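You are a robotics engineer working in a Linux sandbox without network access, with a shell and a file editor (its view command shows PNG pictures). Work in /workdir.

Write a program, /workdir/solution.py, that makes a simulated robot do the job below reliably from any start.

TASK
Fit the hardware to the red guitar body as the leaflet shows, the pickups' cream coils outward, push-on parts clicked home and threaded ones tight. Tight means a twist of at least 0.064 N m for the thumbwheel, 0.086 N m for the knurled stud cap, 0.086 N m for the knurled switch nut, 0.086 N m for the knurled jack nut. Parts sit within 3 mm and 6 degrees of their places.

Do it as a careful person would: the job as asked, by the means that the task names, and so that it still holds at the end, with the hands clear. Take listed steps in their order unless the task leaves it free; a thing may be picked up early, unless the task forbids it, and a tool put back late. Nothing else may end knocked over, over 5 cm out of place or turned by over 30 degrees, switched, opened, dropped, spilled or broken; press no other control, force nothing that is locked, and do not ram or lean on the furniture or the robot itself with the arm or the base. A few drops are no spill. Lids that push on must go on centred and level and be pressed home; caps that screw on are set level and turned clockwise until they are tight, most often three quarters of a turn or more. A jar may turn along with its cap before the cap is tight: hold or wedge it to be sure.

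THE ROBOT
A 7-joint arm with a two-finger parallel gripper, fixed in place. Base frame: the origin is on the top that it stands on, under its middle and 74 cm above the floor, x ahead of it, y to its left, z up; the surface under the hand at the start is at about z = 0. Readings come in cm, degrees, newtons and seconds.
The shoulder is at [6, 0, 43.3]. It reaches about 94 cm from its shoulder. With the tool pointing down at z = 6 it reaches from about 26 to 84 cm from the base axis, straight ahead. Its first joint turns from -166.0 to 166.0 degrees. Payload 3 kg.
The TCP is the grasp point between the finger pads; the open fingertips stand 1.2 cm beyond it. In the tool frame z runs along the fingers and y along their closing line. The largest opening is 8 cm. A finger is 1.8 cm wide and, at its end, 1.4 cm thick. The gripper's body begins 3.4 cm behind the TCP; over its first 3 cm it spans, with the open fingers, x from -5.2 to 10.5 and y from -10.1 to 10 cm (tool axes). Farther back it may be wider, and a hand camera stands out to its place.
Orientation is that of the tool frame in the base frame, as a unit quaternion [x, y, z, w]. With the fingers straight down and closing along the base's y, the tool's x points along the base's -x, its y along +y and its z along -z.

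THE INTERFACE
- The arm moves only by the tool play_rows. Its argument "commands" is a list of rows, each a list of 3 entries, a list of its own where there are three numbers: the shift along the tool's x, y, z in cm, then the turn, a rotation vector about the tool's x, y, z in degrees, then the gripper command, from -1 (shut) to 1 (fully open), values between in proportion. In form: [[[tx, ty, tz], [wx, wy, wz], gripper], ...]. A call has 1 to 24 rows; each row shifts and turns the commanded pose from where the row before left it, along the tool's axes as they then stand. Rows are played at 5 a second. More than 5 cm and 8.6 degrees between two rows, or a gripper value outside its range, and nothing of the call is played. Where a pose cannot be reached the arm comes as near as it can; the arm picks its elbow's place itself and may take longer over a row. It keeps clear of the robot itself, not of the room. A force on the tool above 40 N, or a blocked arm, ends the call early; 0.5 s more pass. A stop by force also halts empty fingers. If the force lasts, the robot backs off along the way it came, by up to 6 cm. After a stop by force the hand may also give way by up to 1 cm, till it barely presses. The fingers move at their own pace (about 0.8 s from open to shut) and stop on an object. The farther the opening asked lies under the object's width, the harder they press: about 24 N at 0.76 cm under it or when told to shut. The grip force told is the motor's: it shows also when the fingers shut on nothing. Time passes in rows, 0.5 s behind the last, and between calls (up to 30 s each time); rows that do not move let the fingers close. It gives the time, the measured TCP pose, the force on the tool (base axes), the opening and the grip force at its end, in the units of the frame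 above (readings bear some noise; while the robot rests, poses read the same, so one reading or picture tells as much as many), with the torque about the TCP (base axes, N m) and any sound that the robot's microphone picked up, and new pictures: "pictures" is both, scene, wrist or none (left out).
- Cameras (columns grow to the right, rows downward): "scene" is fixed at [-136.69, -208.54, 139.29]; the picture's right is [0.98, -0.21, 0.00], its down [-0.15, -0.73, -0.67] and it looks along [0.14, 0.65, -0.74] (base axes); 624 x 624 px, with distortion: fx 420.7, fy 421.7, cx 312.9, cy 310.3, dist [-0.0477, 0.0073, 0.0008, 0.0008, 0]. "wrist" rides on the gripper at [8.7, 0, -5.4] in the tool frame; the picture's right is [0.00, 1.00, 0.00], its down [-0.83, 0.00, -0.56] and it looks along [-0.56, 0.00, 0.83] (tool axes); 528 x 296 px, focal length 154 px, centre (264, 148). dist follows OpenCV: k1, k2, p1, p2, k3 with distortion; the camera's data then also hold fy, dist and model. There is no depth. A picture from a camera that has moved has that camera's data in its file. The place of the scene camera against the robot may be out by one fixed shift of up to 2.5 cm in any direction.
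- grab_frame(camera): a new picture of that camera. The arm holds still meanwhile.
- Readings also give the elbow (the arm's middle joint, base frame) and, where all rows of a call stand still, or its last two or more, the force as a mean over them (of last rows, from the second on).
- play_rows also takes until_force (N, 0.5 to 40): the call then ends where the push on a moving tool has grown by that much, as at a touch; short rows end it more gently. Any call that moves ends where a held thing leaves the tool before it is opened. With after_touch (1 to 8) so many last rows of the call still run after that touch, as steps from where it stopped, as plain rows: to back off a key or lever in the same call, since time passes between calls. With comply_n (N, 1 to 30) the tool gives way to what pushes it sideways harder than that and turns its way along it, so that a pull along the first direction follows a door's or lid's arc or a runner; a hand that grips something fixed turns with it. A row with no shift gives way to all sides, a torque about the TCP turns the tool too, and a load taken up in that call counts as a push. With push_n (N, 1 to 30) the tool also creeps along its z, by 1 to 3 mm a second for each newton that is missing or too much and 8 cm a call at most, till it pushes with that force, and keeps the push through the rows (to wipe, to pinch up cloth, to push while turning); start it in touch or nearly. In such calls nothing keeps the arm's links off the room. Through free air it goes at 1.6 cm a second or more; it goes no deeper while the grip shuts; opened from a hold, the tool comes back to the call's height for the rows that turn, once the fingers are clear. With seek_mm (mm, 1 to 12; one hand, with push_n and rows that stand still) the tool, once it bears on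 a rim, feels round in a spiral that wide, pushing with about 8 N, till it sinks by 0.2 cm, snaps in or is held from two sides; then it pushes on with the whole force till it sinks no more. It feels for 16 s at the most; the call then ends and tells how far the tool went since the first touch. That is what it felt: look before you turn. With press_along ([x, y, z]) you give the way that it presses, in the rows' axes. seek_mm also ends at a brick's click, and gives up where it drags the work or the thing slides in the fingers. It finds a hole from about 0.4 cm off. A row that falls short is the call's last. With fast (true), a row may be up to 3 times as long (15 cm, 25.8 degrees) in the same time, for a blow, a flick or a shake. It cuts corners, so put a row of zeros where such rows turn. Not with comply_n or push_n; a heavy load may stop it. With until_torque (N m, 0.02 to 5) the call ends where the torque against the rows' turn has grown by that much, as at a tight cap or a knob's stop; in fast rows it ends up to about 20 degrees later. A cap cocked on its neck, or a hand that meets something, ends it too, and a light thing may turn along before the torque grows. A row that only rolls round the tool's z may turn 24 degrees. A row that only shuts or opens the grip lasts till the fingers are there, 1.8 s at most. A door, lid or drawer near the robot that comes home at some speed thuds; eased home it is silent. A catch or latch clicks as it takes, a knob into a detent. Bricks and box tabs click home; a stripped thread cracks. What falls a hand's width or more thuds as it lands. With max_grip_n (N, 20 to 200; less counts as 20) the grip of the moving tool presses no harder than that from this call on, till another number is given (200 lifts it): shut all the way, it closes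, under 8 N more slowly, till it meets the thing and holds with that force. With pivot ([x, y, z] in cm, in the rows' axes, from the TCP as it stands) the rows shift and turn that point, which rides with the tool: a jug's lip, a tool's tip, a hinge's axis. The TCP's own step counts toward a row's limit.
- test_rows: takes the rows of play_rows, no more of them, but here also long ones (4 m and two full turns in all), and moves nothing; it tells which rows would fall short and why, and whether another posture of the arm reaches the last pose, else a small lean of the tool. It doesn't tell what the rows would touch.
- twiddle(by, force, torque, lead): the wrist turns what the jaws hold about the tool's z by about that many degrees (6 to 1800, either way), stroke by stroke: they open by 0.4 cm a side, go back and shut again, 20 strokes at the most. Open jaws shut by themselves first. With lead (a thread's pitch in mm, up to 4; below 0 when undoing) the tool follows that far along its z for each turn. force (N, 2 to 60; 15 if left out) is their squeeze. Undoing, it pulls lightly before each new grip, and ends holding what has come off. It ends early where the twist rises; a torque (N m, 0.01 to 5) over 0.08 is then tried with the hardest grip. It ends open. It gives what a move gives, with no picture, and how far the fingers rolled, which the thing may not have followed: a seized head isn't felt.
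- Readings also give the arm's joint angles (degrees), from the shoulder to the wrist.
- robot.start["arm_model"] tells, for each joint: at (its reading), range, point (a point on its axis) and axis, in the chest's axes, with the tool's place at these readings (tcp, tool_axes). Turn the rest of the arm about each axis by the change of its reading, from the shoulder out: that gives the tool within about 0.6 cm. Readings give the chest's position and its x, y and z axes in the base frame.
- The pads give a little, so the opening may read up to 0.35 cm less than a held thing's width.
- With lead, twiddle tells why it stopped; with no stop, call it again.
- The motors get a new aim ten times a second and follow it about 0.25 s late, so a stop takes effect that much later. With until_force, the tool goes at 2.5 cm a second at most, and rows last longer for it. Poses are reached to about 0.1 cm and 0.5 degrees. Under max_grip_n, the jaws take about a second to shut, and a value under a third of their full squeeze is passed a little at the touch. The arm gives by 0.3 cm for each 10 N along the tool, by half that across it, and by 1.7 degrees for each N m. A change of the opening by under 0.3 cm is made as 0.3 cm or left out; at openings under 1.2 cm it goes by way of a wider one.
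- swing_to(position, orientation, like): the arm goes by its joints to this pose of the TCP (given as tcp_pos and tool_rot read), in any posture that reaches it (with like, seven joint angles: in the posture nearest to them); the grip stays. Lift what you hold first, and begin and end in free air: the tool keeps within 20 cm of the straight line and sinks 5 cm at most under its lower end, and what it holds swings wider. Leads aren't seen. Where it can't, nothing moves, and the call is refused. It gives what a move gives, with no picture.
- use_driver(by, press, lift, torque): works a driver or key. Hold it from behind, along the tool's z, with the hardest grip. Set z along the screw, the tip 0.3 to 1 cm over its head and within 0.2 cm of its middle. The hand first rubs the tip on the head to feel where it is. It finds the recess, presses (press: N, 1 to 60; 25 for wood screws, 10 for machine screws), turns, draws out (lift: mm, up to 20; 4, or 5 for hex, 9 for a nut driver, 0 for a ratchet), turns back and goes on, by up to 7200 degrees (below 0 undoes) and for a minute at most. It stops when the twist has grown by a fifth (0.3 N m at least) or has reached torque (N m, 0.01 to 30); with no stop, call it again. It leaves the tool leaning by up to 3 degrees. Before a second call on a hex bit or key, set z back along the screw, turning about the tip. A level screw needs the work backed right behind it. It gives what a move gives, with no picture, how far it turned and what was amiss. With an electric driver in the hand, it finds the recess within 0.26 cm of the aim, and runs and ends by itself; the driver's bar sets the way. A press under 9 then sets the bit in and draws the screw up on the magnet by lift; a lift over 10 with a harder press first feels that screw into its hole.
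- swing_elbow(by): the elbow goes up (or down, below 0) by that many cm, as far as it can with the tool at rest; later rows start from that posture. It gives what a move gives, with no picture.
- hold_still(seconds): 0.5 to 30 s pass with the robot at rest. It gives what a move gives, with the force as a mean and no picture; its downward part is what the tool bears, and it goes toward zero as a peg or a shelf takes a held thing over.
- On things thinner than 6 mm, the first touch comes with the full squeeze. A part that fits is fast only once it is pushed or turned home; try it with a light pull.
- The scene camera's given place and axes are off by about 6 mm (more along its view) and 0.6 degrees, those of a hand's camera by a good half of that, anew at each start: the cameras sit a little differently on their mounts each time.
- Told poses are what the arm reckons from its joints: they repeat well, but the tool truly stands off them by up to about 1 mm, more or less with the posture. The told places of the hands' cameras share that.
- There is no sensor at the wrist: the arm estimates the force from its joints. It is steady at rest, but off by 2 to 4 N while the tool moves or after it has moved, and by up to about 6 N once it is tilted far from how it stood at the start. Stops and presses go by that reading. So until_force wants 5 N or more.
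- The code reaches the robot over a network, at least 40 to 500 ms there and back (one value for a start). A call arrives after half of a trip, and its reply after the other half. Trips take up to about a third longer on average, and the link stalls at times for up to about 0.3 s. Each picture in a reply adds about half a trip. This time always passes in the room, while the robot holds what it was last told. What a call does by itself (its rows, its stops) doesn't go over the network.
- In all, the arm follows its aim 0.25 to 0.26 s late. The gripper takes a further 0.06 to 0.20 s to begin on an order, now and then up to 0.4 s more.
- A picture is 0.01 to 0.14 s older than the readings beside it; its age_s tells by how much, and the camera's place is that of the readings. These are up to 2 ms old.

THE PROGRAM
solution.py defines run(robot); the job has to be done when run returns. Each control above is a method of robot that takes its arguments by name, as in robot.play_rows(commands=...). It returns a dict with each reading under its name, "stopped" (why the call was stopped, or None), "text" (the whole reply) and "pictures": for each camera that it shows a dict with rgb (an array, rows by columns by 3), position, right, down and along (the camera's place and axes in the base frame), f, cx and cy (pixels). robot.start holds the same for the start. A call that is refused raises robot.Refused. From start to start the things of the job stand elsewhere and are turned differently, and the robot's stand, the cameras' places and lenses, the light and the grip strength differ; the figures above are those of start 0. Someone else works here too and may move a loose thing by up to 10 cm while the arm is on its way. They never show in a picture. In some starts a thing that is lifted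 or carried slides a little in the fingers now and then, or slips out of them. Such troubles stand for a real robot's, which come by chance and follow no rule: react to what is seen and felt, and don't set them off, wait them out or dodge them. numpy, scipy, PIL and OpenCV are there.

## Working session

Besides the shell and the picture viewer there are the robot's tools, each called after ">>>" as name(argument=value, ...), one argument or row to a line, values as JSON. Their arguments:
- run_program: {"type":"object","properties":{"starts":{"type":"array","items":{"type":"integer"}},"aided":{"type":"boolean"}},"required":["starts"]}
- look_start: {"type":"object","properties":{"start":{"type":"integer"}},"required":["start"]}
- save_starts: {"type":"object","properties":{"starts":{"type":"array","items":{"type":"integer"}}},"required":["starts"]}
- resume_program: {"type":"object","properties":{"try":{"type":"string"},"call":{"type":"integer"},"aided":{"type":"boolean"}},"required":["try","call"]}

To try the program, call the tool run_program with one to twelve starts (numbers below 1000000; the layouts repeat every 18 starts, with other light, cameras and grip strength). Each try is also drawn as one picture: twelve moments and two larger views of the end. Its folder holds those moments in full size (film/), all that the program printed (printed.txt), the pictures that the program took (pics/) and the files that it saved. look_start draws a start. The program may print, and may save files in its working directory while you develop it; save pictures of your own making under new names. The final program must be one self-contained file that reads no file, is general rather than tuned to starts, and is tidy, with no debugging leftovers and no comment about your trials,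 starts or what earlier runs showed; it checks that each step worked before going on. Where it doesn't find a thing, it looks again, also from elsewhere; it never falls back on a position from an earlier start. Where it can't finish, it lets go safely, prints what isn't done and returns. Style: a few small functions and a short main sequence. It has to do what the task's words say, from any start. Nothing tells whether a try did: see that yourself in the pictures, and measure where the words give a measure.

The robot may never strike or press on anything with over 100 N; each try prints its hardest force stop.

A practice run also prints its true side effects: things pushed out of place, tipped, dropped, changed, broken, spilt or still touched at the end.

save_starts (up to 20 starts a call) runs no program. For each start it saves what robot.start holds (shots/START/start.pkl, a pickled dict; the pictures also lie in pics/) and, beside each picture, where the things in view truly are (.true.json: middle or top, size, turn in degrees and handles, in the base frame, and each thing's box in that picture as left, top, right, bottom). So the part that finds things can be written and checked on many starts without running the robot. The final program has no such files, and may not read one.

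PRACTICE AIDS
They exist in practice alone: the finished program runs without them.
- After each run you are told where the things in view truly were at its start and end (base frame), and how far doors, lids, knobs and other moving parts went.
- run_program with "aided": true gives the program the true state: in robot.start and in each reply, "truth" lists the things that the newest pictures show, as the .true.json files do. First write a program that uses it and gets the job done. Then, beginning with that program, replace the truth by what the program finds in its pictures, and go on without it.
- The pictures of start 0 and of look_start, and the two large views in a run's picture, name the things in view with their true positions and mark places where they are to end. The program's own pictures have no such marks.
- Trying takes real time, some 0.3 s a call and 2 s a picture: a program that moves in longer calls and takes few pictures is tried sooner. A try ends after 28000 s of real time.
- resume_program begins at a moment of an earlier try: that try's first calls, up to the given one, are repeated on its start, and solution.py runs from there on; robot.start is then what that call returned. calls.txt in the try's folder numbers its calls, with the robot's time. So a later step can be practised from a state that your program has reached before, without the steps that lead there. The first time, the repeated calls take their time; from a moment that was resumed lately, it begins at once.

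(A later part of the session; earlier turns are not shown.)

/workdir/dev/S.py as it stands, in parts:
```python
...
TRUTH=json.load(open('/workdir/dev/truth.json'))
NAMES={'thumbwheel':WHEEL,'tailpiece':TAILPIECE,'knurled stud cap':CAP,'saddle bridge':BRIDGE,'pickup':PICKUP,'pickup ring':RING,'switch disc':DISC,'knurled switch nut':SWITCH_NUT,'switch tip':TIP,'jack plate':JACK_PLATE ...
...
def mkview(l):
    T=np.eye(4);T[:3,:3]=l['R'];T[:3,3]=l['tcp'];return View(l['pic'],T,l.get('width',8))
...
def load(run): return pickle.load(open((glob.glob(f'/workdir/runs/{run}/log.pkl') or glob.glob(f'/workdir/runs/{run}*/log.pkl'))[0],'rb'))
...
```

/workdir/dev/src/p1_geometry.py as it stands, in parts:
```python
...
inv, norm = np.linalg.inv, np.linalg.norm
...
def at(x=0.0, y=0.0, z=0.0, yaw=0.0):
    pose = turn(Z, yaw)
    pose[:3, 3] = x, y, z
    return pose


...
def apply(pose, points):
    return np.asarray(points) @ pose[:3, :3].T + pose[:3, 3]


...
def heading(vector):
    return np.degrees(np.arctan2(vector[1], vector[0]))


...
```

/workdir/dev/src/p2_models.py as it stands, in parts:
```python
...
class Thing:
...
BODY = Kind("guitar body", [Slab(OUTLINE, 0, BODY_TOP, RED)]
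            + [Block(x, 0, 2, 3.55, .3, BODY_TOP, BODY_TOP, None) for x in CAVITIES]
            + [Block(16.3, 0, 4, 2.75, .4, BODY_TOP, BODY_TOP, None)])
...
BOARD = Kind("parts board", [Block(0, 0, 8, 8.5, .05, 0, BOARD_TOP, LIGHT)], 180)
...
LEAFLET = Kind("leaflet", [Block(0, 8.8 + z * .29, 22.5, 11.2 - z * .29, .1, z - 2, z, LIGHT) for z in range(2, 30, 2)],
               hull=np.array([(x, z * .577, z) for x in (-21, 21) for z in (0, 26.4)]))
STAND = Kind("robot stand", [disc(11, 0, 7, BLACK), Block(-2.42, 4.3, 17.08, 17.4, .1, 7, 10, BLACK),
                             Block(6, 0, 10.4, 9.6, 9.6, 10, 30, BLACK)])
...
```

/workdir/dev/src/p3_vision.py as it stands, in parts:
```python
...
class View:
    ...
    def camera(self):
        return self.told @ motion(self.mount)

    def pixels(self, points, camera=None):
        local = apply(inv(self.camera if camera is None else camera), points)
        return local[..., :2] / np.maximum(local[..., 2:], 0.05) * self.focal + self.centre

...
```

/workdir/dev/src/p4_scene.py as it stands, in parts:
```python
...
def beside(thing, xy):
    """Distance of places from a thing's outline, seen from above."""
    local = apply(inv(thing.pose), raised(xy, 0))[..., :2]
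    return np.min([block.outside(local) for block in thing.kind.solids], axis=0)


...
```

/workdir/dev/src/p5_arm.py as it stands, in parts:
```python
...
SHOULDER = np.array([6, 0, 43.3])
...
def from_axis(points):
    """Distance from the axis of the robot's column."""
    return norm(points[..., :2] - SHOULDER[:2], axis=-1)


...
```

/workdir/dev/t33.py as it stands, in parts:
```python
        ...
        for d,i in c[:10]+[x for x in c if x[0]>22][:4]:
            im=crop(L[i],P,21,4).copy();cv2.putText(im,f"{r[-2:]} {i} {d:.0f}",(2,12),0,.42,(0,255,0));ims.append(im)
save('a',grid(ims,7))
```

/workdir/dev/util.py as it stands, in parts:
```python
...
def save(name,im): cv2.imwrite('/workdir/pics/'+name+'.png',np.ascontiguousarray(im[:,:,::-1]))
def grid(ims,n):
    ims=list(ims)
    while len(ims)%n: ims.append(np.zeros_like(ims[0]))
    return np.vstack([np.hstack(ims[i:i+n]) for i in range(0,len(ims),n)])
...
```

```bash
cd /workdir/dev; cat src/p7_job.py src/dev_hooks.py build.py
```

```text
# ---------------------------------------------------------------- the work

class Fitter:
    """Does the steps of the job, and keeps what it has learnt about the room and the camera."""

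    def __init__(self, robot):
        self.arm, self.scene = Arm(robot), Scene()
        self.grey, self.mount, self.surveys, self.empty_views = None, np.zeros(6), 0, []
        self.calibrated, self.body_goal, self.body_settled = False, None, False
        self.failures = 0  # at the present step

    def look(self):
        view = self.arm.view()
        view.mount = self.mount
        if self.grey is not None:
            view.classify(self.grey)
        return view

    def travel(self, goal, joints=None):
        """Bring the hand to a pose, in a posture like `joints`: straight if that is near and clear, else over everything."""
        arm, scene, points = self.arm, self.scene, self.arm.points()
        joints = None if joints is None else nearest_posture(goal, joints)
        if joints is None:
            options, strain = postures(goal)
            if not len(options):
                raise Trouble("the arm cannot take that pose")
            joints = options[strain.argmin()]
        near, line = nearest_posture(goal, arm.joints), between(arm.pose, goal, 1)
        if (near is not None and np.abs(near - joints).max() < 35 and len(line) < 14
                and gap(scene, line, points, steep=3) > min(gap(scene, line[[0, -1]], points, steep=3) - .1, .5)):
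            return arm.move(goal, 2)
        for _ in range(3):
            leave, last, arrive = route(scene, arm.pose, arm.joints, goal, joints, points)
            with suppress(Refusal):
                arm.follow(leave)
            if stops := swings(scene, arm.joints, last, points):
                for stop in stops:
                    arm.swing(stop)
                return arm.follow(arrive)
            dbg("reroute")
        raise Trouble("the arm has no clear way")

    def look_round(self, poses):
        """Views from those of the poses that the arm can get to."""
        views = []
        for pose in poses:
            try:
                self.travel(pose)
                views.append(self.look())
            except Trouble as trouble:
                print(f"One viewpoint is left out: {trouble}.")
        return views

    def survey(self):
        """Find everything on the table: first from on high, then from closer by. The viewpoints differ each time."""
        scene, shift = self.scene, (0, 17, 8)[self.surveys % 3]
        self.surveys += 1
        self.arm.open(8)
        self.travel(viewpoint(heading(self.arm.pose[:2, 3] - SHOULDER[:2]), 33, 30, -34))
        views = self.look_round([viewpoint(azimuth - shift, 33, 30, -34) for azimuth in range(90, -110, -39)]
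                                + [viewpoint(azimuth + shift, 45, 38, -12) for azimuth in range(-90, 90, 34)])
        if self.grey is None:
            self.grey = table_colour(views)
            for view in views:
                view.classify(self.grey)
        scene.find_furniture(views)
        self.mount = self.mount if self.mount.any() else views[0].mount
        closer = self.look_round(close_viewpoints(scene, shift))
        views += [scene.shade(view) for view in closer + self.empty_views[-4:]]
        scene.find_parts(views, [kind for kind, _ in STEPS[len(scene.steps_done):]])
        dbg("survey", self.mount, len(views), len(scene.loose), report(scene))

    def calibrate(self):
        """Measure how the camera sits on the hand, by rolling the hand over the body."""
        arm, scene = self.arm, self.scene
        way = best(way_to(scene, scene.body.pose @ at(0, y, 13) @ spin @ pointing_down(), 7, rise=.1, sweep=240, plays=(1,))
                   for y in (-4, 0, 4) for spin in spins(45))
        if not way:
            raise Trouble("the hand has no room over the body")
        self.travel(way.contact, way.joints)
        views = [self.look()]
        for _ in range(3):
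            arm.swing(arm.joints + ROLL * 80)
            views.append(self.look())
        result = fit(views, BODY, scene.body.pose, (1, 1, .05, .1, .1, 15), mount_freedom=MOUNT_PLAY)
        dbg("calibrate", result.mount, result.pose[:3, 3], rotation_vector(result.pose), round(result.support, 2))
        if result.support < .3:
            raise Trouble("the guitar body is not where it was")
        self.mount, scene.body.pose, self.calibrated = result.mount, flat(result.pose), True

    def move_body(self, goal):
        """Take the body by the web between its cavities, and ease it to a new pose."""
        arm, scene, web = self.arm, self.scene, at(np.mean(CAVITIES), 0, 4.55, 90)
        for _ in range(4):
            way = best(way_to(scene, scene.body.pose @ web @ spin @ pointing_down(), 7.2, scene.body, 4.5, plays=(.4,))
                       for spin in spins(180))
            if not way:
                raise Trouble("the hand has no room to move the body")
            arm.open(way.opening)
            self.travel(way.hover, way.joints)
            self.find_body(self.look(), web)
            error = inv(scene.body.pose) @ goal
            yaw = heading(error[:2, 0])
            dbg("body to go", error[:2, 3], yaw)
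            if norm(error[:2, 3]) < .4 and abs(yaw) < 2:
                return
            contact = min(scene.body.pose @ web @ spins(180) @ pointing_down(), key=lambda pose: norm(pose - way.contact))
            arm.move(at(z=4.5) @ contact)
            arm.reach(contact)
            arm.pinch(6.25, .3)
            hold, snug = inv(scene.body.pose) @ arm.pose, arm.opening
            arm.drag(between(scene.body.pose, goal, 9, 1.2) @ hold)
            for _ in range(4):
                if arm.opening > snug + .04:  # the body lags behind the fingers; it comes round when rocked to and fro
                    arm.drag(np.array([goal @ at(.9 * np.sin(row * np.pi / 12)) for row in range(25)]) @ hold)
            scene.body.pose = flat(arm.pose @ inv(hold))
            arm.open(8)
            arm.rise(4.5)

    def make_room(self, cramped=()):
        """Move the body a little if the hand needs it. That is done once, and before the pickups fill the cavities."""
        if self.body_goal is None:
            self.body_goal = place_for_body(self.scene, cramped)
        if self.body_goal is not self.scene.body.pose:
            self.move_body(self.body_goal)
        self.body_settled = True

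    def find_body(self, view, seat):
        if not self.scene.follow_body(view, seat):
            raise Trouble("the guitar body is not where it was")

    def inspect(self, thing):
        """Find a part by looking at its place from several sides."""
        self.arm.open(8)
        views = [self.scene.shade(view) for view in self.look_round(side_views(self.scene, thing))]
        if not views or not self.scene.find_again(views, thing):
            self.empty_views += views[:2]
            raise Trouble(f"the {thing.kind.name} is not where it was")

    def approach(self, kind, seat):
        """Bring the open hand over a part of this kind, making sure by sight of where it lies."""
        arm, scene = self.arm, self.scene
        things = scene.named(kind)
        if not things:
            raise Trouble(f"the {kind.name} is not in sight")
        for thing in things if self.failures else ():
            self.inspect(thing)
        plan = plan_step(scene, things, seat)
        for attempt in range(5):
            arm.open(plan.take.opening)
            if plan.thing.kind.righted:  # only the views from all round show how it lies
                break
            self.travel(*(plan.take.hover, plan.take.joints) if attempt else vantage(scene, plan.take))
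            before = copy(plan.thing)
            if not scene.find_again([self.look()], plan.thing):
                self.inspect(plan.thing)
            if attempt and alike(before, plan.thing):
                break
            plan = plan_step(scene, [plan.thing], seat)
            dbg("plan", kind.name, round(plan.cost, 1), plan.final, plan.take.contact[:3, 3], plan.take.contact[:3, 2], round(plan.take.opening, 2))
        else:
            raise Trouble(f"the {kind.name} cannot be made out")
        self.travel(plan.take.hover, plan.take.joints)
        return plan

    def see_load(self, view, freedom, sags=(0,)):
        """Correct by sight how the part lies in the fingers; it may have sunk in them by one of `sags`."""
        tool, load = self.arm.pose, self.arm.load
        result = best_fit([view.of_hand()], load.kind, [at(z=-sag) @ tool @ load.pose for sag in sags],
                          freedom=freedom, frame=at(z=tool[2, 3]) @ flat(tool))
        dbg("held", len(sags), (inv(flat(tool)) @ (result.pose - tool @ load.pose))[:3, 3], rotation_vector(inv(tool) @ result.pose @ inv(load.pose)), "support", round(result.support, 2), off(load.kind, result.pose))
        if result.support > .35 and result.pose[2, 3] < (tool @ load.pose)[2, 3] + .05:
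            load.pose = inv(tool) @ result.pose

    def take(self, plan):
        arm, scene = self.arm, self.scene
        scene.handled.add(plan.thing.kind.name)
        arm.settle(plan.take.hover)
        try:
            arm.reach(plan.take.contact)
            arm.pinch(plan.grip.width, .14 if plan.final else .5)
        except Trouble:
            scene.dead_ends.append(plan.take.contact)
            arm.open(plan.take.opening)
            arm.move(plan.take.hover, 1)
            raise
        x, _, z = (inv(arm.pose) @ plan.take.contact)[:3, 3]
        arm.load = Thing(plan.thing.kind, at(x, 0, z) @ inv(plan.grip.pose))
        scene.loose.remove(plan.thing)
        if plan.thing.pose[2, 3] == PEG_TOP:
            scene.pegs.append(plan.thing)
        self.see_load(view := self.look(), PINCHED)
        if arm.load.kind is TIP:
            arm.load.pose = inv(arm.pose) @ as_pinched(view, arm.pose @ arm.load.pose)
            dbg("mouth", rotation_vector(arm.load.pose @ plan.grip.pose))
        arm.move(plan.take.hover, .7)

    def put_down(self, way):
        """Set what the hand holds on the table."""
        arm, load = self.arm, self.arm.load
        self.travel(way.hover, way.joints)
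        arm.feel(way.contact)
        middle = arm.pose @ load.pose @ at(z=load.kind.height / 2)
        self.scene.loose.append(Thing(middle[2, 2] < .5 and load.kind.righted or load.kind, flat(middle)))
        arm.open(way.opening)
        arm.move(way.hover, 1)

    def fetch(self, kind, seat):
        """Get a part into the hand, with a grip that suits its seat; one that lies awkwardly is moved or righted first."""
        for _ in range(7):
            try:
                plan = self.approach(kind, seat)
            except Cramped:
                if self.body_settled:
                    raise
                self.make_room(self.scene.named(kind))
                continue
            self.take(plan)
            if plan.final:
                return plan.place
            self.put_down(plan.place)
        raise Trouble(f"the {kind.name} cannot be gripped the right way")

    def aim(self, way, seat):
        """See how the part lies in the fingers and where its seat is; give the pose that holds the one over the other."""
        arm, load, view = self.arm, self.arm.load, self.look()
        self.see_load(view, CARRIED, (0, .35, .7))
        view.hide(apply(arm.pose, corners(load)))
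        self.find_body(view, seat)
        part, goal = way.hover @ load.pose @ inv(load.kind.upend), self.scene.body.pose @ seat
        if load.kind is TIP:
            righting = motion([0, 0, 0, *np.degrees(np.cross(part[:3, 2], (0, 0, 1)))])
        else:
            righting = at(yaw=wrap(heading(goal[:2, 0]) - heading(part[:2, 0]), load.kind.period) * (load.kind.period > 15))
        return at(*goal[:2, 3], HOVER) @ righting @ at(*-part[:3, 3]) @ way.hover

    def place(self, way, seat):
        """Set the part in the hand on its seat, press it down and let go."""
        arm, kind, descent = self.arm, self.arm.load.kind, way.hover[2, 3] - way.contact[2, 3]
        dropped = descent < HOVER - seat[2, 3] - kind.rest - .05
        lookout = at(z=max(0, 13.5 - apply(way.hover, CAMERA)[2])) @ way.hover
        arm.clicks = 0
        for _ in range(1 if kind is TIP else 3):  # a miss cocks the tip in the fingers, and so would feeling about
            self.travel(lookout, way.joints)
            hover = self.aim(way, seat)
            contact = at(z=-descent) @ hover
            arm.settle(hover)
            arm.feel(at(z=0 if dropped else -.6) @ contact)
            dbg("touch", kind.name, bool(arm.stopped), dropped, (arm.pose - contact)[:3, 3])
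            if kind is TIP:
                arm.press(kind.click, 9)
                dbg("pressed", arm.clicks, (arm.pose - contact)[:3, 3])
            elif arm.pose[2, 3] > contact[2, 3] + .28:
                arm.press(9, seek_mm=3)
                dbg("sought", (arm.pose - contact)[:3, 3])
            if arm.clicks or arm.pose[2, 3] < contact[2, 3] + .28:
                break
            arm.move(hover, 1)
        else:
            raise Trouble(f"the {kind.name} does not go onto its seat")
        if not dropped and not arm.clicks:
            arm.press(kind.click or 5, 9 if kind.click else 3)
            dbg("pressed", arm.clicks, (arm.pose - contact)[:3, 3])
        arm.open(way.opening)
        arm.move(hover, 1)

    def over_seat(self, way, seat):
        """Bring the empty hand over a seat; give the way's contact, corrected by sight."""
        self.arm.open(way.opening)
        self.travel(way.hover, way.joints)
        self.find_body(self.look(), seat)
        contact = at(*(self.scene.body.pose @ seat - way.contact)[:2, 3]) @ way.contact
        self.arm.settle(at(z=3) @ contact)
        return contact

    def tighten(self, kind, seat):
        """Spin a threaded part down to near the end, twist it until it bears the torque, and snug it up."""
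        arm, (way, sweep) = self.arm, way_to_turn(self.scene, kind, seat)
        contact = self.over_seat(way, seat)
        arm.reach(contact)
        joints, width, strokes = arm.joints, 2 * kind.radius, int(np.ceil(kind.turns * 360 / sweep))
        for done in range(strokes):
            arm.stroke(at(z=kind.rest * (1 - done / strokes) / 2) @ contact, joints, (kind.turns * 360 - 25) / strokes, width, LIGHT_GRIP)
        for _ in range(kind.turns * 6 + 4):
            tight = arm.twist(contact, joints, 60, kind.torque * 1.25)
            dbg("twist", tight, arm.text.split("rolled:")[1][:6].strip(), (arm.pose - contact)[:3, 3])
            if tight:
                arm.stroke(contact, joints, 60, width, FIRM_GRIP)
                return arm.rise(3)
        raise Trouble(f"the {kind.name} does not get tight")

    def click_home(self, kind, seat):
        """Push a part home with the fingertips."""
        arm, way = self.arm, way_to_press(self.scene, kind, seat)
        arm.open(way.opening)
        self.travel(way.hover, way.joints)
        arm.feel(at(z=-.5) @ way.contact)
        dbg("click touch", (arm.pose - way.contact)[:3, 3])
        for force in np.linspace(kind.click, 30, 3):
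            if arm.pose[2, 3] < way.contact[2, 3] - .3:
                break
            arm.press(force, 9)
            dbg("click", force, arm.clicks, (arm.pose - way.contact)[:3, 3])
            if arm.clicks:
                break
        height = arm.pose[2, 3] - way.contact[2, 3]
        arm.move(way.hover, 1)
        if not -.3 < height < (.25 if arm.clicks else .15):
            raise Trouble(f"the {kind.name} does not click home")

    def is_seated(self, kind, seat):
        """Look whether a part sits on its seat; one that is to be turned or pushed home may still stand proud."""
        scene, slack = self.scene, .55 if kind.click else kind.rest
        way = next(filter(None, (way_to_place(scene, kind, seat, grip) for grip in kind.grips)), None)
        if not way:
            raise Trouble(f"the hand has no room at the seat of the {kind.name}")
        self.arm.open(way.opening)
        self.travel(*vantage(scene, way))
        view = self.look()
        if not scene.follow_body(deepcopy(view), seat):
            return False
        due = scene.body.pose @ seat
        result = best_fit([view], kind, [due @ at(z=z) @ kind.upend for z in {0, slack}], freedom=(.15, .15, .3, 0, 0, 4), frame=due)
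        error = inv(due) @ result.pose @ inv(kind.upend)
        dbg("seated", kind.name, error[:3, 3], round(heading(error[:2, 0]), 1), "support", round(result.support, 2), "like", round(likeness([view], kind, result.pose), 2), off(kind, due @ kind.upend))
        return (result.support + likeness([view], kind, result.pose) > .7 and norm(error[:2, 3]) < .3
                and -.35 < error[2, 3] < slack + .3 and abs(heading(error[:2, 0])) < 5)

    def let_go(self):
        """Get the hand empty and clear of things; what it holds is set down on the table."""
        arm = self.arm
        if arm.load:
            held = Thing(arm.load.kind, arm.pose @ arm.load.pose)
            way = way_to_put_down(self.scene, held, Grip(inv(arm.load.pose), arm.opening, 0), held.kind.grips[0])
            if not way:
                raise Trouble(f"there is no place to put the {held.kind.name} down")
            self.put_down(way)
        elif not arm.aim:
            arm.open(arm.opening + .8)
        if arm.pose[2, 3] < 11:
            ways_out = at(z=3) @ arm.pose, arm.pose @ at(z=-3)
            arm.feel(max(ways_out, key=lambda pose: gap(self.scene, between(arm.pose, pose, 1)[1:], arm.points())), 15, .6)

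    def do_step(self, kind, seat):
        """Fit one part, and check it."""
        self.arm.clicks = 0
        if self.failures:
            self.let_go()
        if not (self.failures and self.calibrated and self.is_seated(kind, seat)):
            if self.failures or not self.surveys:
                self.survey()
            if not self.calibrated:
                self.calibrate()
            if kind is PICKUP and not self.body_settled:
                self.make_room()
            self.place(self.fetch(kind, seat), seat)
        if kind.turns:
            self.tighten(kind, seat)
        elif kind.click:
            self.click_home(kind, seat)
        elif not self.is_seated(kind, seat):
            raise Trouble(f"the {kind.name} does not sit right")
        dbg("check", (kind.turns or kind.click) and self.is_seated(kind, seat))
        self.scene.steps_done.append((kind, seat))

    def withdraw(self):
        """Leave the hand empty, open and well over the body."""
        arm = self.arm
        try:
            self.let_go()
        except Trouble:
            arm.feel(at(z=FINGERTIP - arm.pose[2, 3]) @ arm.pose)
            arm.open(arm.opening + 1)
            arm.rise(8)
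        arm.open(8)
        if self.scene.body:
            self.travel(self.scene.body.pose @ at(0, -5, 30, 90) @ pointing_down(-30) @ at(*-CAMERA))


def run(robot):
    fitter = Fitter(robot)
    done = fitter.scene.steps_done
    dbg_resume(fitter)
    while len(done) < len(STEPS) and fitter.failures < 6:
        try:
            dbg_step(fitter, fitter.failures)
            fitter.do_step(*STEPS[len(done)])
            fitter.failures = 0
        except Trouble as trouble:
            print(f"At the {STEPS[len(done)][0].name}: {trouble}.")
            dbg("TROUBLE", trouble)
            fitter.failures += 1
    try:
        fitter.withdraw()
    except Trouble as trouble:
        print(f"The hand stays where it is: {trouble}.")
    left = [kind.name for kind, _ in STEPS[len(done):]]
    print(f"Not fitted: {', '.join(left)}." if left else "All the hardware is fitted.")
    dbg(fitter.look() and "end")


# ================================================================ development only
import base64, pickle, time, traceback
np.set_printoptions(precision=2, suppress=True, linewidth=250)
_dbg, _D = open('dbg.txt', 'w'), dict(calls=0, pics=[], truth=[], states={}, t0=time.time())
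_NAMES = {'thumbwheel': WHEEL, 'tailpiece': TAILPIECE, 'knurled stud cap': CAP, 'saddle bridge': BRIDGE, 'pickup': PICKUP, 'pickup ring': RING,
          'switch disc': DISC, 'knurled switch nut': SWITCH_NUT, 'switch tip': TIP, 'jack plate': JACK_PLATE, 'knurled jack nut': JACK_NUT,
          'control plate': CONTROL_PLATE, 'tone knob': CREAM_KNOB, 'volume knob': BLACK_KNOB, 'guitar body': BODY, 'parts board': BOARD, 'leaflet': LEAFLET}
_KINDS = {k.name: k for k in _NAMES.values()}
def dbg(*a): print(*a, file=_dbg, flush=True)
def off(kind, pose):
    ts = [t for t in _D['truth'] if _NAMES.get(t['name']) is _KINDS[kind.name]]
    if not ts: return ''
    c = apply(pose, (0, 0, kind.height / 2))
    t = min(ts, key=lambda t: norm(np.array(t['centre']) - c))
    return f"| off {(c - t['centre'])[:2]} foot {pose[2, 3] - t['foot_top_z'][0]:.2f} yaw {wrap(heading(pose[:2, 0]) - t['yaw'] - 90 * (kind is TIP), kind.period) * (kind.period > 15):.1f} tilt {t.get('tilt')}"
def attitude(kind): return '' if not kind.righted else 'SIDE' if kind.hull is not None else 'INVERTED'
def where(kind, pose):
    ts = [t for p in _D['pics'] for t in p['truth'] if _NAMES.get(t['name']) is _KINDS[kind.name]]
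    d = min([norm(np.array(t['centre'][:2]) - pose[:2, 3]) for t in ts], default=-1)
    return f"WRONG {d:.1f}" if d > .7 else ''
def report(scene): return f"body {scene.body.pose[:2, 3]} {heading(scene.body.pose[:2, 0]):.1f} boards {[b.pose[:2, 3] for b in scene.boards]}"
def _pack(f):
    sc = f.scene; th = lambda ts: [(t.kind.name, t.pose.tolist()) for t in ts]
    return dict(table=([float(x) for x in sc.table.kind.blocks[0]], sc.table.pose.tolist()), body=sc.body.pose.tolist(), leaflet=sc.leaflet and sc.leaflet.pose.tolist(), boards=th(sc.boards),
                loose=th(sc.loose), pegs=th(sc.pegs), done=len(sc.steps_done), grey=f.grey.tolist(), mount=f.mount.tolist(), aim=float(f.arm.aim), calls=_D['calls'])
def dbg_step(f, failures):
    n = len(f.scene.steps_done); kind, seat = STEPS[n]; _D['fitter'] = f
    if f.scene.body and not failures: _D['states'][n] = _pack(f)
    dbg(f"==== step {n} {kind.name} call {_D['calls']} real {time.time() - _D['t0']:.0f}")
    if n == STOP_AT: raise KeyError('development stop')
    if NEG and n and not failures:
        try: dbg('EMPTY', f.is_seated(kind, seat))
        except Trouble as t: dbg('EMPTY trouble', t)
def _unpack(sc, d):
    th = lambda ts: [Thing(_KINDS[n], np.array(p)) for n, p in ts]
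    sc.table = Thing(Kind('table', [Block(*d['table'][0][:7], TABLE)]), np.array(d['table'][1])); sc.body = Thing(BODY, np.array(d['body'])); sc.leaflet = Thing(LEAFLET, np.array(d['leaflet']))
    sc.boards, sc.loose, sc.pegs, sc.steps_done = th(d['boards']), th(d['loose']), th(d['pegs']), STEPS[:d['done']]
    return sc
def dbg_resume(f):
    _D['fitter'] = f
    if RESUME is None: return False
    d = RESUME; _unpack(f.scene, d); f.grey, f.mount, f.arm.aim, f.surveys = np.array(d['grey'], 'f4'), np.array(d['mount']), d['aim'], 1; _D['calls'] += d['calls'] - 1; f.calibrated, f.body_settled = True, d['done'] > 6
    return True
class _Proxy:
    SKIP = ('clock', 'tcp_pos', 'tool_rot', 'force', 'moment', 'width', 'grasp_force', 'joint', 'elbow', 'chest', 'truth', 'mean', 'stopped')
    def __init__(s, robot): s._r = robot; s.Refused = robot.Refused; s.start = robot.start; s._last = None
    def __getattr__(s, name):
        def call(**k):
            try: r = getattr(s._r, name)(**k)
            except s.Refused as e: dbg('  . REFUSED', name, {a: b for a, b in k.items() if a != 'commands'}, e); raise
            _D['calls'] += 1
            if name == 'grab_frame':
                l, f = s._last, _D.get('fitter'); _D['truth'] = r.get('truth') or []; load = f and f.arm.load
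                _D['pics'].append(dict(pic=r['pictures']['wrist'], tcp=np.array(l['tcp_pos']), R=Rotation.from_quat(l['tool_rot']).as_matrix(), q=l['joint angles'], width=l['width'], truth=_D['truth'], call=_D['calls'],
                                       by=[x.name for x in traceback.extract_stack()[-6:-3]], step=f and len(f.scene.steps_done), load=load and (load.kind.name, load.pose.copy()), body=f and f.scene.body and f.scene.body.pose.copy(), mount=f and f.mount.copy()))
                dbg(f"  . pic {len(_D['pics']) - 1}")
            else:
                s._last = r
                ex = ' / '.join(x for x in r['text'].split('\n') if not x.startswith(s.SKIP))[:200]
                if name != 'hold_still' or ex or r['stopped']:
                    dbg(f"  . {_D['calls']} t{r['clock']} {name}", len(k.get('commands', ())) or '', {a: round(b, 3) for a, b in k.items() if a not in ('commands', 'position', 'orientation', 'like', 'press_along')} or '', np.array(r['tcp_pos']), 'F', r['force'], 'w', r['width'], 'g', r['grasp_force'], 'q', np.int32(r['joint angles']), (r['stopped'] or '')[:110], ex)
            return r
        return call
_run = run
def run(robot):
    try: _run(_Proxy(robot))
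    except KeyError as e: dbg(repr(e))
    except Exception: dbg(traceback.format_exc()); print(traceback.format_exc()[-600:])
    finally:
        pickle.dump(_D['pics'], open('log.pkl', 'wb')); pickle.dump(_D['states'], open('states.pkl', 'wb')); dbg('real', round(time.time() - _D['t0']), 'cpu', round(time.process_time()))
"""build.py [final] [stop=N] [resume=RUN:STEP] [extra=FILE]"""
import sys,glob,re,pickle
opt=dict((a.split('=')+[1])[:2] for a in sys.argv[1:])
s=''.join(open(f).read() for f in sorted(glob.glob('/workdir/dev/src/p[0-9]*.py')))
if 'final' in opt:
    s=re.sub(r'^( *)if not dbg_resume\(fitter\):\n((?:\1    .*\n)+)',lambda m:re.sub(r'^    ','',m[2],flags=re.M),s,flags=re.M)
    s=re.sub(r'^ *dbg\w*\(.*\n','',s,flags=re.M)
    assert 'dbg' not in s
else:
    state=None
    if 'resume' in opt:
        run,step=opt['resume'].split(':');d=glob.glob(f'/workdir/runs/{run}*')[0];state=pickle.load(open(d+'/states.pkl','rb'))[int(step)];print('resume',d.split('/')[-1],'call',state['calls'])
    s+=f"\n\nSTOP_AT, NEG, RESUME = {opt.get('stop',99)}, {'neg' in opt}, {state!r}\n"
    if 'extra' in opt: s+=open(opt['extra']).read()
    s+=open('/workdir/dev/src/dev_hooks.py').read()
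compile(s,'solution','exec');open('/workdir/solution.py','w').write(s);print(s.count('\n'),'lines')
```

```bash
cd /workdir/dev; cat S.py; ls ../runs | tail -5; ls ../shots | wc -l
```

```text
from util import *
import time
for f in sorted(glob.glob('/workdir/dev/src/p[0-9]*.py')): exec(compile(open(f).read(),f,'exec'))
def dbg(*a): pass
def off(*a): return ''
where=attitude=off
TRUTH=json.load(open('/workdir/dev/truth.json'))
NAMES={'thumbwheel':WHEEL,'tailpiece':TAILPIECE,'knurled stud cap':CAP,'saddle bridge':BRIDGE,'pickup':PICKUP,'pickup ring':RING,'switch disc':DISC,'knurled switch nut':SWITCH_NUT,'switch tip':TIP,'jack plate':JACK_PLATE,'knurled jack nut':JACK_NUT,'control plate':CONTROL_PLATE,'tone knob':CREAM_KNOB,'volume knob':BLACK_KNOB,'guitar body':BODY,'parts board':BOARD,'leaflet':LEAFLET}
def tpose(t):
    k=NAMES[t['name']]
    if k is TIP: return at(*t['centre'][:2],round(t['centre'][2]-.5,1),t['yaw']+90)
    if k is LEAFLET: return at(*t['centre'][:2],0,t['yaw'])@at(0,-9.65)
    return at(*t['centre'][:2],t['foot_top_z'][0],t['yaw'])
def mkview(l):
    T=np.eye(4);T[:3,:3]=l['R'];T[:3,3]=l['tcp'];return View(l['pic'],T,l.get('width',8))
def err(k,a,b):
    d=inv(b)@a;return np.r_[a[:2,3]-b[:2,3],0 if k.period==15 else wrap(heading(d[:2,0]),k.period)]
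BYNAME={k.name:k for k in NAMES.values()}
def scene(s):
    d=pickle.load(open('/workdir/dev/scenes.pkl','rb'))[s];sc=Scene()
    sc.table=Thing(Kind('table',[Block(*d['table'][0])]),d['table'][1]);sc.body=Thing(BODY,d['body']);sc.leaflet=Thing(LEAFLET,d['leaflet'])
    sc.boards=[Thing(BOARD,p) for p in d['boards']];sc.loose=[Thing(BYNAME[n],p) for n,p in d['loose']];return sc
def crop(l,P,half=30,z=4):
    v=mkview(l);v.mount=l['mount'] if l.get('mount') is not None else np.zeros(6);u=v.pixels(np.array(P,float))
    M=np.float32([[z,0,half*z-u[0]*z],[0,z,half*z-u[1]*z]]);return cv2.warpAffine(l['pic']['rgb'],M,(2*half*z,2*half*z),flags=cv2.INTER_CUBIC)
def runs(pat): return sorted(os.path.basename(d) for d in glob.glob(f'/workdir/runs/{pat}*'))
def load(run): return pickle.load(open((glob.glob(f'/workdir/runs/{run}/log.pkl') or glob.glob(f'/workdir/runs/{run}*/log.pkl'))[0],'rb'))
def states(run): return pickle.load(open(f'/workdir/runs/{run}/states.pkl','rb'))
041_start46
041_start52
042_start44
042_start47
042_start55
38
```

```bash
cd /workdir/dev; cat > t35.py <<'E'
from S import *
st=Thing(STAND,at())
rows=[]
for s in range(18):
    T=TRUTH[str(s)] if str(s) in TRUTH else TRUTH[s]
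    for t in T:
        if t['name'] in NAMES and NAMES[t['name']] not in (BODY,BOARD,LEAFLET):
            c=np.array(t['centre']); rows.append((s,t['name'],c[0],c[1],float(beside(st,c[:2])),from_axis(c),heading(c[:2]-SHOULDER[:2])))
for k in (2,4,5):
    print(k); 
    for r in sorted(rows,key=lambda r:r[k])[:8]: print('  ',r[:2],np.round(r[2:],1))
print('az')
for r in sorted(rows,key=lambda r:-abs(r[6]))[:10]: print('  ',r[:2],np.round(r[2:],1))
for r in sorted(rows,key=lambda r:-abs(r[5]))[:4]: print('  ',r[:2],np.round(r[2:],1))
E
python t35.py; grep -n "SIDE\|again\|aslant" ../runs/042_start44/dbg.txt | head -40
```

```text
2
   (8, 'tone knob') [ -18.   -33.9   20.8   41.5 -125.3]
   (14, 'pickup') [ -10.9  -16.3    3.2   23.5 -136. ]
   (7, 'tone knob') [  -9.8  -22.4    9.3   27.4 -125.2]
   (8, 'tone knob') [  -6.3  -21.6    8.5   24.9 -119.7]
   (8, 'pickup') [  -5.   -47.8   34.7   49.  -103. ]
   (13, 'volume knob') [  -2.6  -15.9    2.8   18.1 -118.4]
   (1, 'tone knob') [  -2.2  -19.6    6.5   21.2 -112.7]
   (4, 'tailpiece') [ -2.1  31.3   9.6  32.3 104.5]
4
   (6, 'knurled stud cap') [15.3 16.   0.6 18.5 59.8]
   (17, 'volume knob') [ 15.1 -13.8   0.9  16.5 -56.6]
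   (12, 'tone knob') [  4.7 -14.    0.9  14.1 -95.3]
   (17, 'pickup') [ 16.8  -6.6   2.1  12.7 -31.4]
   (13, 'tone knob') [ 16.1 -14.8   2.3  17.9 -55.7]
   (9, 'pickup') [ 17.2 -10.8   2.5  15.6 -44. ]
   (0, 'tone knob') [ 11.5 -15.9   2.8  16.8 -70.9]
   (13, 'volume knob') [  -2.6  -15.9    2.8   18.1 -118.4]
5
   (17, 'pickup') [ 16.8  -6.6   2.1  12.7 -31.4]
   (0, 'tone knob') [19.8  2.5  3.6 14.  10.3]
   (12, 'tone knob') [  4.7 -14.    0.9  14.1 -95.3]
   (9, 'pickup') [ 17.2 -10.8   2.5  15.6 -44. ]
   (17, 'volume knob') [ 15.1 -13.8   0.9  16.5 -56.6]
   (7, 'volume knob') [  4.3 -16.5   3.4  16.6 -95.9]
   (11, 'volume knob') [ 19.6  -9.8   4.9  16.8 -35.8]
   (0, 'tone knob') [ 11.5 -15.9   2.8  16.8 -70.9]
az
   (14, 'pickup') [ -10.9  -16.3    3.2   23.5 -136. ]
   (8, 'tone knob') [ -18.   -33.9   20.8   41.5 -125.3]
   (7, 'tone knob') [  -9.8  -22.4    9.3   27.4 -125.2]
   (8, 'tone knob') [  -6.3  -21.6    8.5   24.9 -119.7]
   (13, 'volume knob') [  -2.6  -15.9    2.8   18.1 -118.4]
   (1, 'tone knob') [  -2.2  -19.6    6.5   21.2 -112.7]
   (8, 'volume knob') [  -0.2  -16.3    3.2   17.4 -110.8]
   (7, 'pickup') [  -1.   -24.    10.9   25.  -106.3]
   (3, 'pickup') [  -1.7  -28.6   15.5   29.6 -105.1]
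   (4, 'tailpiece') [ -2.1  31.3   9.6  32.3 104.5]
   (0, 'control plate') [48.4 67.4 56.8 79.6 57.8]
   (0, 'switch disc') [42.  70.1 55.6 78.8 62.8]
   (0, 'thumbwheel') [36.4 71.  53.9 77.2 66.8]
   (0, 'knurled stud cap') [23.1 71.6 50.6 73.6 76.6]
90:again stud cap 5 1.52 support 0.53 moved [0.06 0.03 0.  ]  | off [-0.04  0.03] foot 0.00 yaw 0.0 tilt 0
91:aslant 1.54 support 0.56 [44.05 22.63  0.02] [0.01 0.   1.  ] | off [-0.04  0.03] foot 0.02 yaw 0.0 tilt 0
129:again cream knob 5 1.48 support 0.52 moved [ 0.04 -0.06  0.  ]  | off [0.04 0.04] foot 0.00 yaw 0.0 tilt 0
130:aslant 1.61 support 0.64 [-17.96 -33.87   0.04] [-0.    0.01  1.  ] | off [0.04 0.04] foot 0.04 yaw 0.0 tilt 0
173:again black knob 5 1.38 support 0.51 moved [0.03 0.01 0.  ]  | off [0.03 0.01] foot 0.00 yaw -0.0 tilt 0
174:aslant 1.39 support 0.52 [  1.   -24.79   0.04] [0.02 0.   1.  ] | off [0.01 0.01] foot 0.04 yaw -0.0 tilt 0
258:found stud cap SIDE [39.8 26.   0. ] 0.51  
263:found black knob SIDE [ -5.2 -30.6   0. ] 0.39  
264:found cream knob SIDE [-17.  -33.8   0. ] 0.32  
265:found black knob SIDE [-21.2  -8.8   0. ] 0.38 WRONG 22.3
286:again stud cap 5 1.48 support 0.48 moved [0.11 0.01 0.  ]  | off [0.01 0.01] foot 0.00 yaw 0.0 tilt 0
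287:aslant 1.52 support 0.52 [71.12 -0.21  0.03] [0.   0.02 1.  ] | off [0.02 0.  ] foot 0.03 yaw 0.0 tilt 0
304:again stud cap 5 1.16 support 0.38 moved [0.09 0.03 0.  ] SIDE | off [-0.01  0.03] foot 0.10 yaw 88.6 tilt 87
305:aslant 1.15 support 0.38 [39.82 26.   -0.01] [0.09 0.02 1.  ] | off [-0.01  0.01] foot 0.09 yaw 89.0 tilt 87
342:again stud cap 5 1.56 support 0.54 moved [0.01 0.02 0.  ]  | off [0.02 0.03] foot 0.00 yaw 0.0 tilt 0
343:aslant 1.59 support 0.58 [71.13 -0.17  0.03] [-0.01  0.    1.  ] | off [0.02 0.03] foot 0.03 yaw 0.0 tilt 0
360:again stud cap 5 1.59 support 0.56 moved [0.28 0.06 0.  ] INVERTED | off [-0.08  0.05] foot 0.00 yaw 0.0 tilt 180
361:aslant 1.74 support 0.69 [40.24 26.05 -0.05] [-0.01  0.01  1.  ] | off [-0.07  0.05] foot -0.05 yaw 0.0 tilt 180
394:again stud cap 5 1.56 support 0.55 moved [-0.   -0.01  0.  ]  | off [0.02 0.02] foot 0.00 yaw 0.0 tilt 0
395:aslant 1.59 support 0.58 [71.1  -0.18  0.02] [ 0.02 -0.    1.  ] | off [0.01 0.02] foot 0.02 yaw 0.0 tilt 0
412:again stud cap 5 1.2 support 0.44 moved [ 0.1  -0.38  0.  ] SIDE | off [-0.01 -0.03] foot 0.20 yaw -89.5 tilt 87
413:aslant 1.22 support 0.44 [39.86 25.48 -0.04] [0.14 0.04 0.99] | off [-0.03 -0.09] foot 0.16 yaw -86.2 tilt 87
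450:again stud cap 5 1.57 support 0.56 moved [-0.01 -0.01  0.  ]  | off [0.01 0.01] foot 0.00 yaw 0.0 tilt 0
451:aslant 1.59 support 0.58 [71.1  -0.18  0.02] [ 0.01 -0.01  1.  ] | off [0.01 0.01] foot 0.02 yaw 0.0 tilt 0
468:again stud cap 5 1.54 support 0.56 moved [-0.14 -0.22  0.  ]  | off [-0.02  0.  ] foot 0.00 yaw -0.0 tilt 0
469:aslant 1.58 support 0.61 [39.8  25.78  0.02] [-0.01  0.02  1.  ] | off [-0.01 -0.01] foot 0.02 yaw -0.0 tilt 0
475:again stud cap 1 1.53 support 0.55 moved [0.04 0.01 0.  ]  | off [0.05 0.02] foot 0.00 yaw 0.0 tilt 0
479:again stud cap 1 1.6 support 0.62 moved [-0.03 -0.03  0.  ]  | off [ 0.02 -0.01] foot 0.00 yaw 0.0 tilt 0
505:again cream knob 5 1.49 support 0.48 moved [ 0.07 -0.02  0.  ]  | off [-0.03 -0.02] foot 0.00 yaw -0.0 tilt 0
506:aslant 1.58 support 0.58 [ -6.32 -21.65   0.06] [-0.    0.01  1.  ] | off [-0.02 -0.04] foot 0.06 yaw -0.0 tilt 0
522:again cream knob 5 1.16 support 0.45 moved [-0.19 -0.17  0.  ] SIDE | off [0.01 0.03] foot 0.20 yaw -89.3 tilt 90
523:aslant 1.2 support 0.5 [-17.16 -33.98   0.06] [-0.04  0.01  1.  ] | off [-0.    0.03] foot 0.26 yaw -88.8 tilt 90
560:again cream knob 5 1.47 support 0.47 moved [ 0.01 -0.    0.  ]  | off [-0.02 -0.03] foot 0.00 yaw -0.0 tilt 0
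561:aslant 1.61 support 0.6 [ -6.31 -21.65   0.06] [-0.01  0.01  1.  ] | off [-0.01 -0.04] foot 0.06 yaw -0.0 tilt 0
577:again cream knob 5 1.4 support 0.44 moved [0.04 0.08 0.  ]  | off [0.02 0.05] foot 0.00 yaw -0.0 tilt 0
578:aslant 1.57 support 0.61 [-16.99 -33.85   0.06] [0.01 0.   1.  ] | off [0.02 0.05] foot 0.06 yaw -0.0 tilt 0
584:again cream knob 1 1.65 support 0.67 moved [ 0.04 -0.07 -0.06]  | off [ 0.06 -0.03] foot 0.00 yaw 0.0 tilt 0
588:again cream knob 1 1.71 support 0.7 moved [-0.03 -0.01  0.  ]  | off [ 0.03 -0.03] foot 0.00 yaw 0.0 tilt 0
616:again black knob 5 1.05 support 0.37 moved [0.05 0.03 0.  ] SIDE | off [-0.05  0.03] foot 0.50 yaw 90.1 tilt 90
617:aslant 1.13 support 0.42 [ -5.24 -30.7   -0.05] [0.05 0.08 0.99] | off [-0.08  0.  ] foot 0.45 yaw 89.6 tilt 90
```

```bash
cd /workdir/dev; sed -n 255,270p ../runs/042_start44/dbg.txt | cut -c1-200; grep -n "\-21\.\|TROUBLE" ../runs/042_start44/dbg.txt | grep -v "^[0-9]*:  \." | cut -c1-200; cat > t36.py <<'E'
from S import *
L=load('042_start44')
P=(-21.2,-8.8,1)
ims=[]
for i,l in enumerate(L):
    v=mkview(l); u=v.pixels(np.array(P,float)); d=norm(v.camera[:3,3]-P)
    if 0<u[0]<528 and 0<u[1]<296 and d<45 and apply(inv(v.camera),P)[2]>1:
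        im=l['pic']['rgb'].copy(); im[v.free<.5]=im[v.free<.5]//2+np.uint8([60,0,60]); cv2.circle(im,tuple(np.int32(u)),12,(255,255,0),1); cv2.putText(im,f"{i} {d:.0f}",(5,15),0,.5,(255,255,0)); ims.append((d,im))
ims.sort(key=lambda x:x[0]); save('a',grid([i for _,i in ims[:6]],3))
E
python t36.py
```

```text
found thumbwheel  [54.72  9.58  1.7 ] 0.70  
found thumbwheel  [58.32 12.98  1.7 ] 0.68  
found stud cap  [71.  -0.2  0. ] 0.70  
found stud cap SIDE [39.8 26.   0. ] 0.51  
found switch nut  [  9.81 -38.19   1.7 ] 0.46  
found switch tip  [  0.8 -52.    0. ] 0.47  
found jack nut  [51.17  6.03  1.7 ] 0.37  
found cream knob  [ -6.4 -21.6   0. ] 0.59  
found black knob SIDE [ -5.2 -30.6   0. ] 0.39  
found cream knob SIDE [-17.  -33.8   0. ] 0.32  
found black knob SIDE [-21.2  -8.8   0. ] 0.38 WRONG 22.3
survey [-0.09 -0.09  0.28 -0.14  0.22 -0.15] 19 20 body [ 30.17 -15.18] -137.2 boards [array([ 11.17, -45.43]), array([58.99,  5.22])]
==== righting stud cap
  . 272 t462.1 play_rows 7  [ -2.16 -38.2   16.64] F [-0.2, -1.4, 1.9] w 7.96 g 0.0 q [-98  15  -3 142   1  44  -1]  
  . 273 t464.4 swing_to   [ 31.   -31.19  12.33] F [-2.0, 0.3, 0.2] w 7.96 g 0.1 q [-48  20  -2 146   1  23  -1]  
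  . 274 t466.6 swing_to   [45.98 -0.1   9.67] F [-0.9, -1.4, 0.6] w 7.96 g 0.1 q [  0  25   0 151   0   2   0]  
61:found cream knob  [ -6.4 -21.6   0. ] 0.57  
262:found cream knob  [ -6.4 -21.6   0. ] 0.59  
265:found black knob SIDE [-21.2  -8.8   0. ] 0.38 WRONG 22.3
506:aslant 1.58 support 0.58 [ -6.32 -21.65   0.06] [-0.    0.01  1.  ] | off [-0.02 -0.04] foot 0.06 yaw -0.0 tilt 0
561:aslant 1.61 support 0.6 [ -6.31 -21.65   0.06] [-0.01  0.01  1.  ] | off [-0.01 -0.04] foot 0.06 yaw -0.0 tilt 0
699:TROUBLE the black knob is not where it was
765:found cream knob  [ -6.4 -21.8   0. ] 0.53  
```

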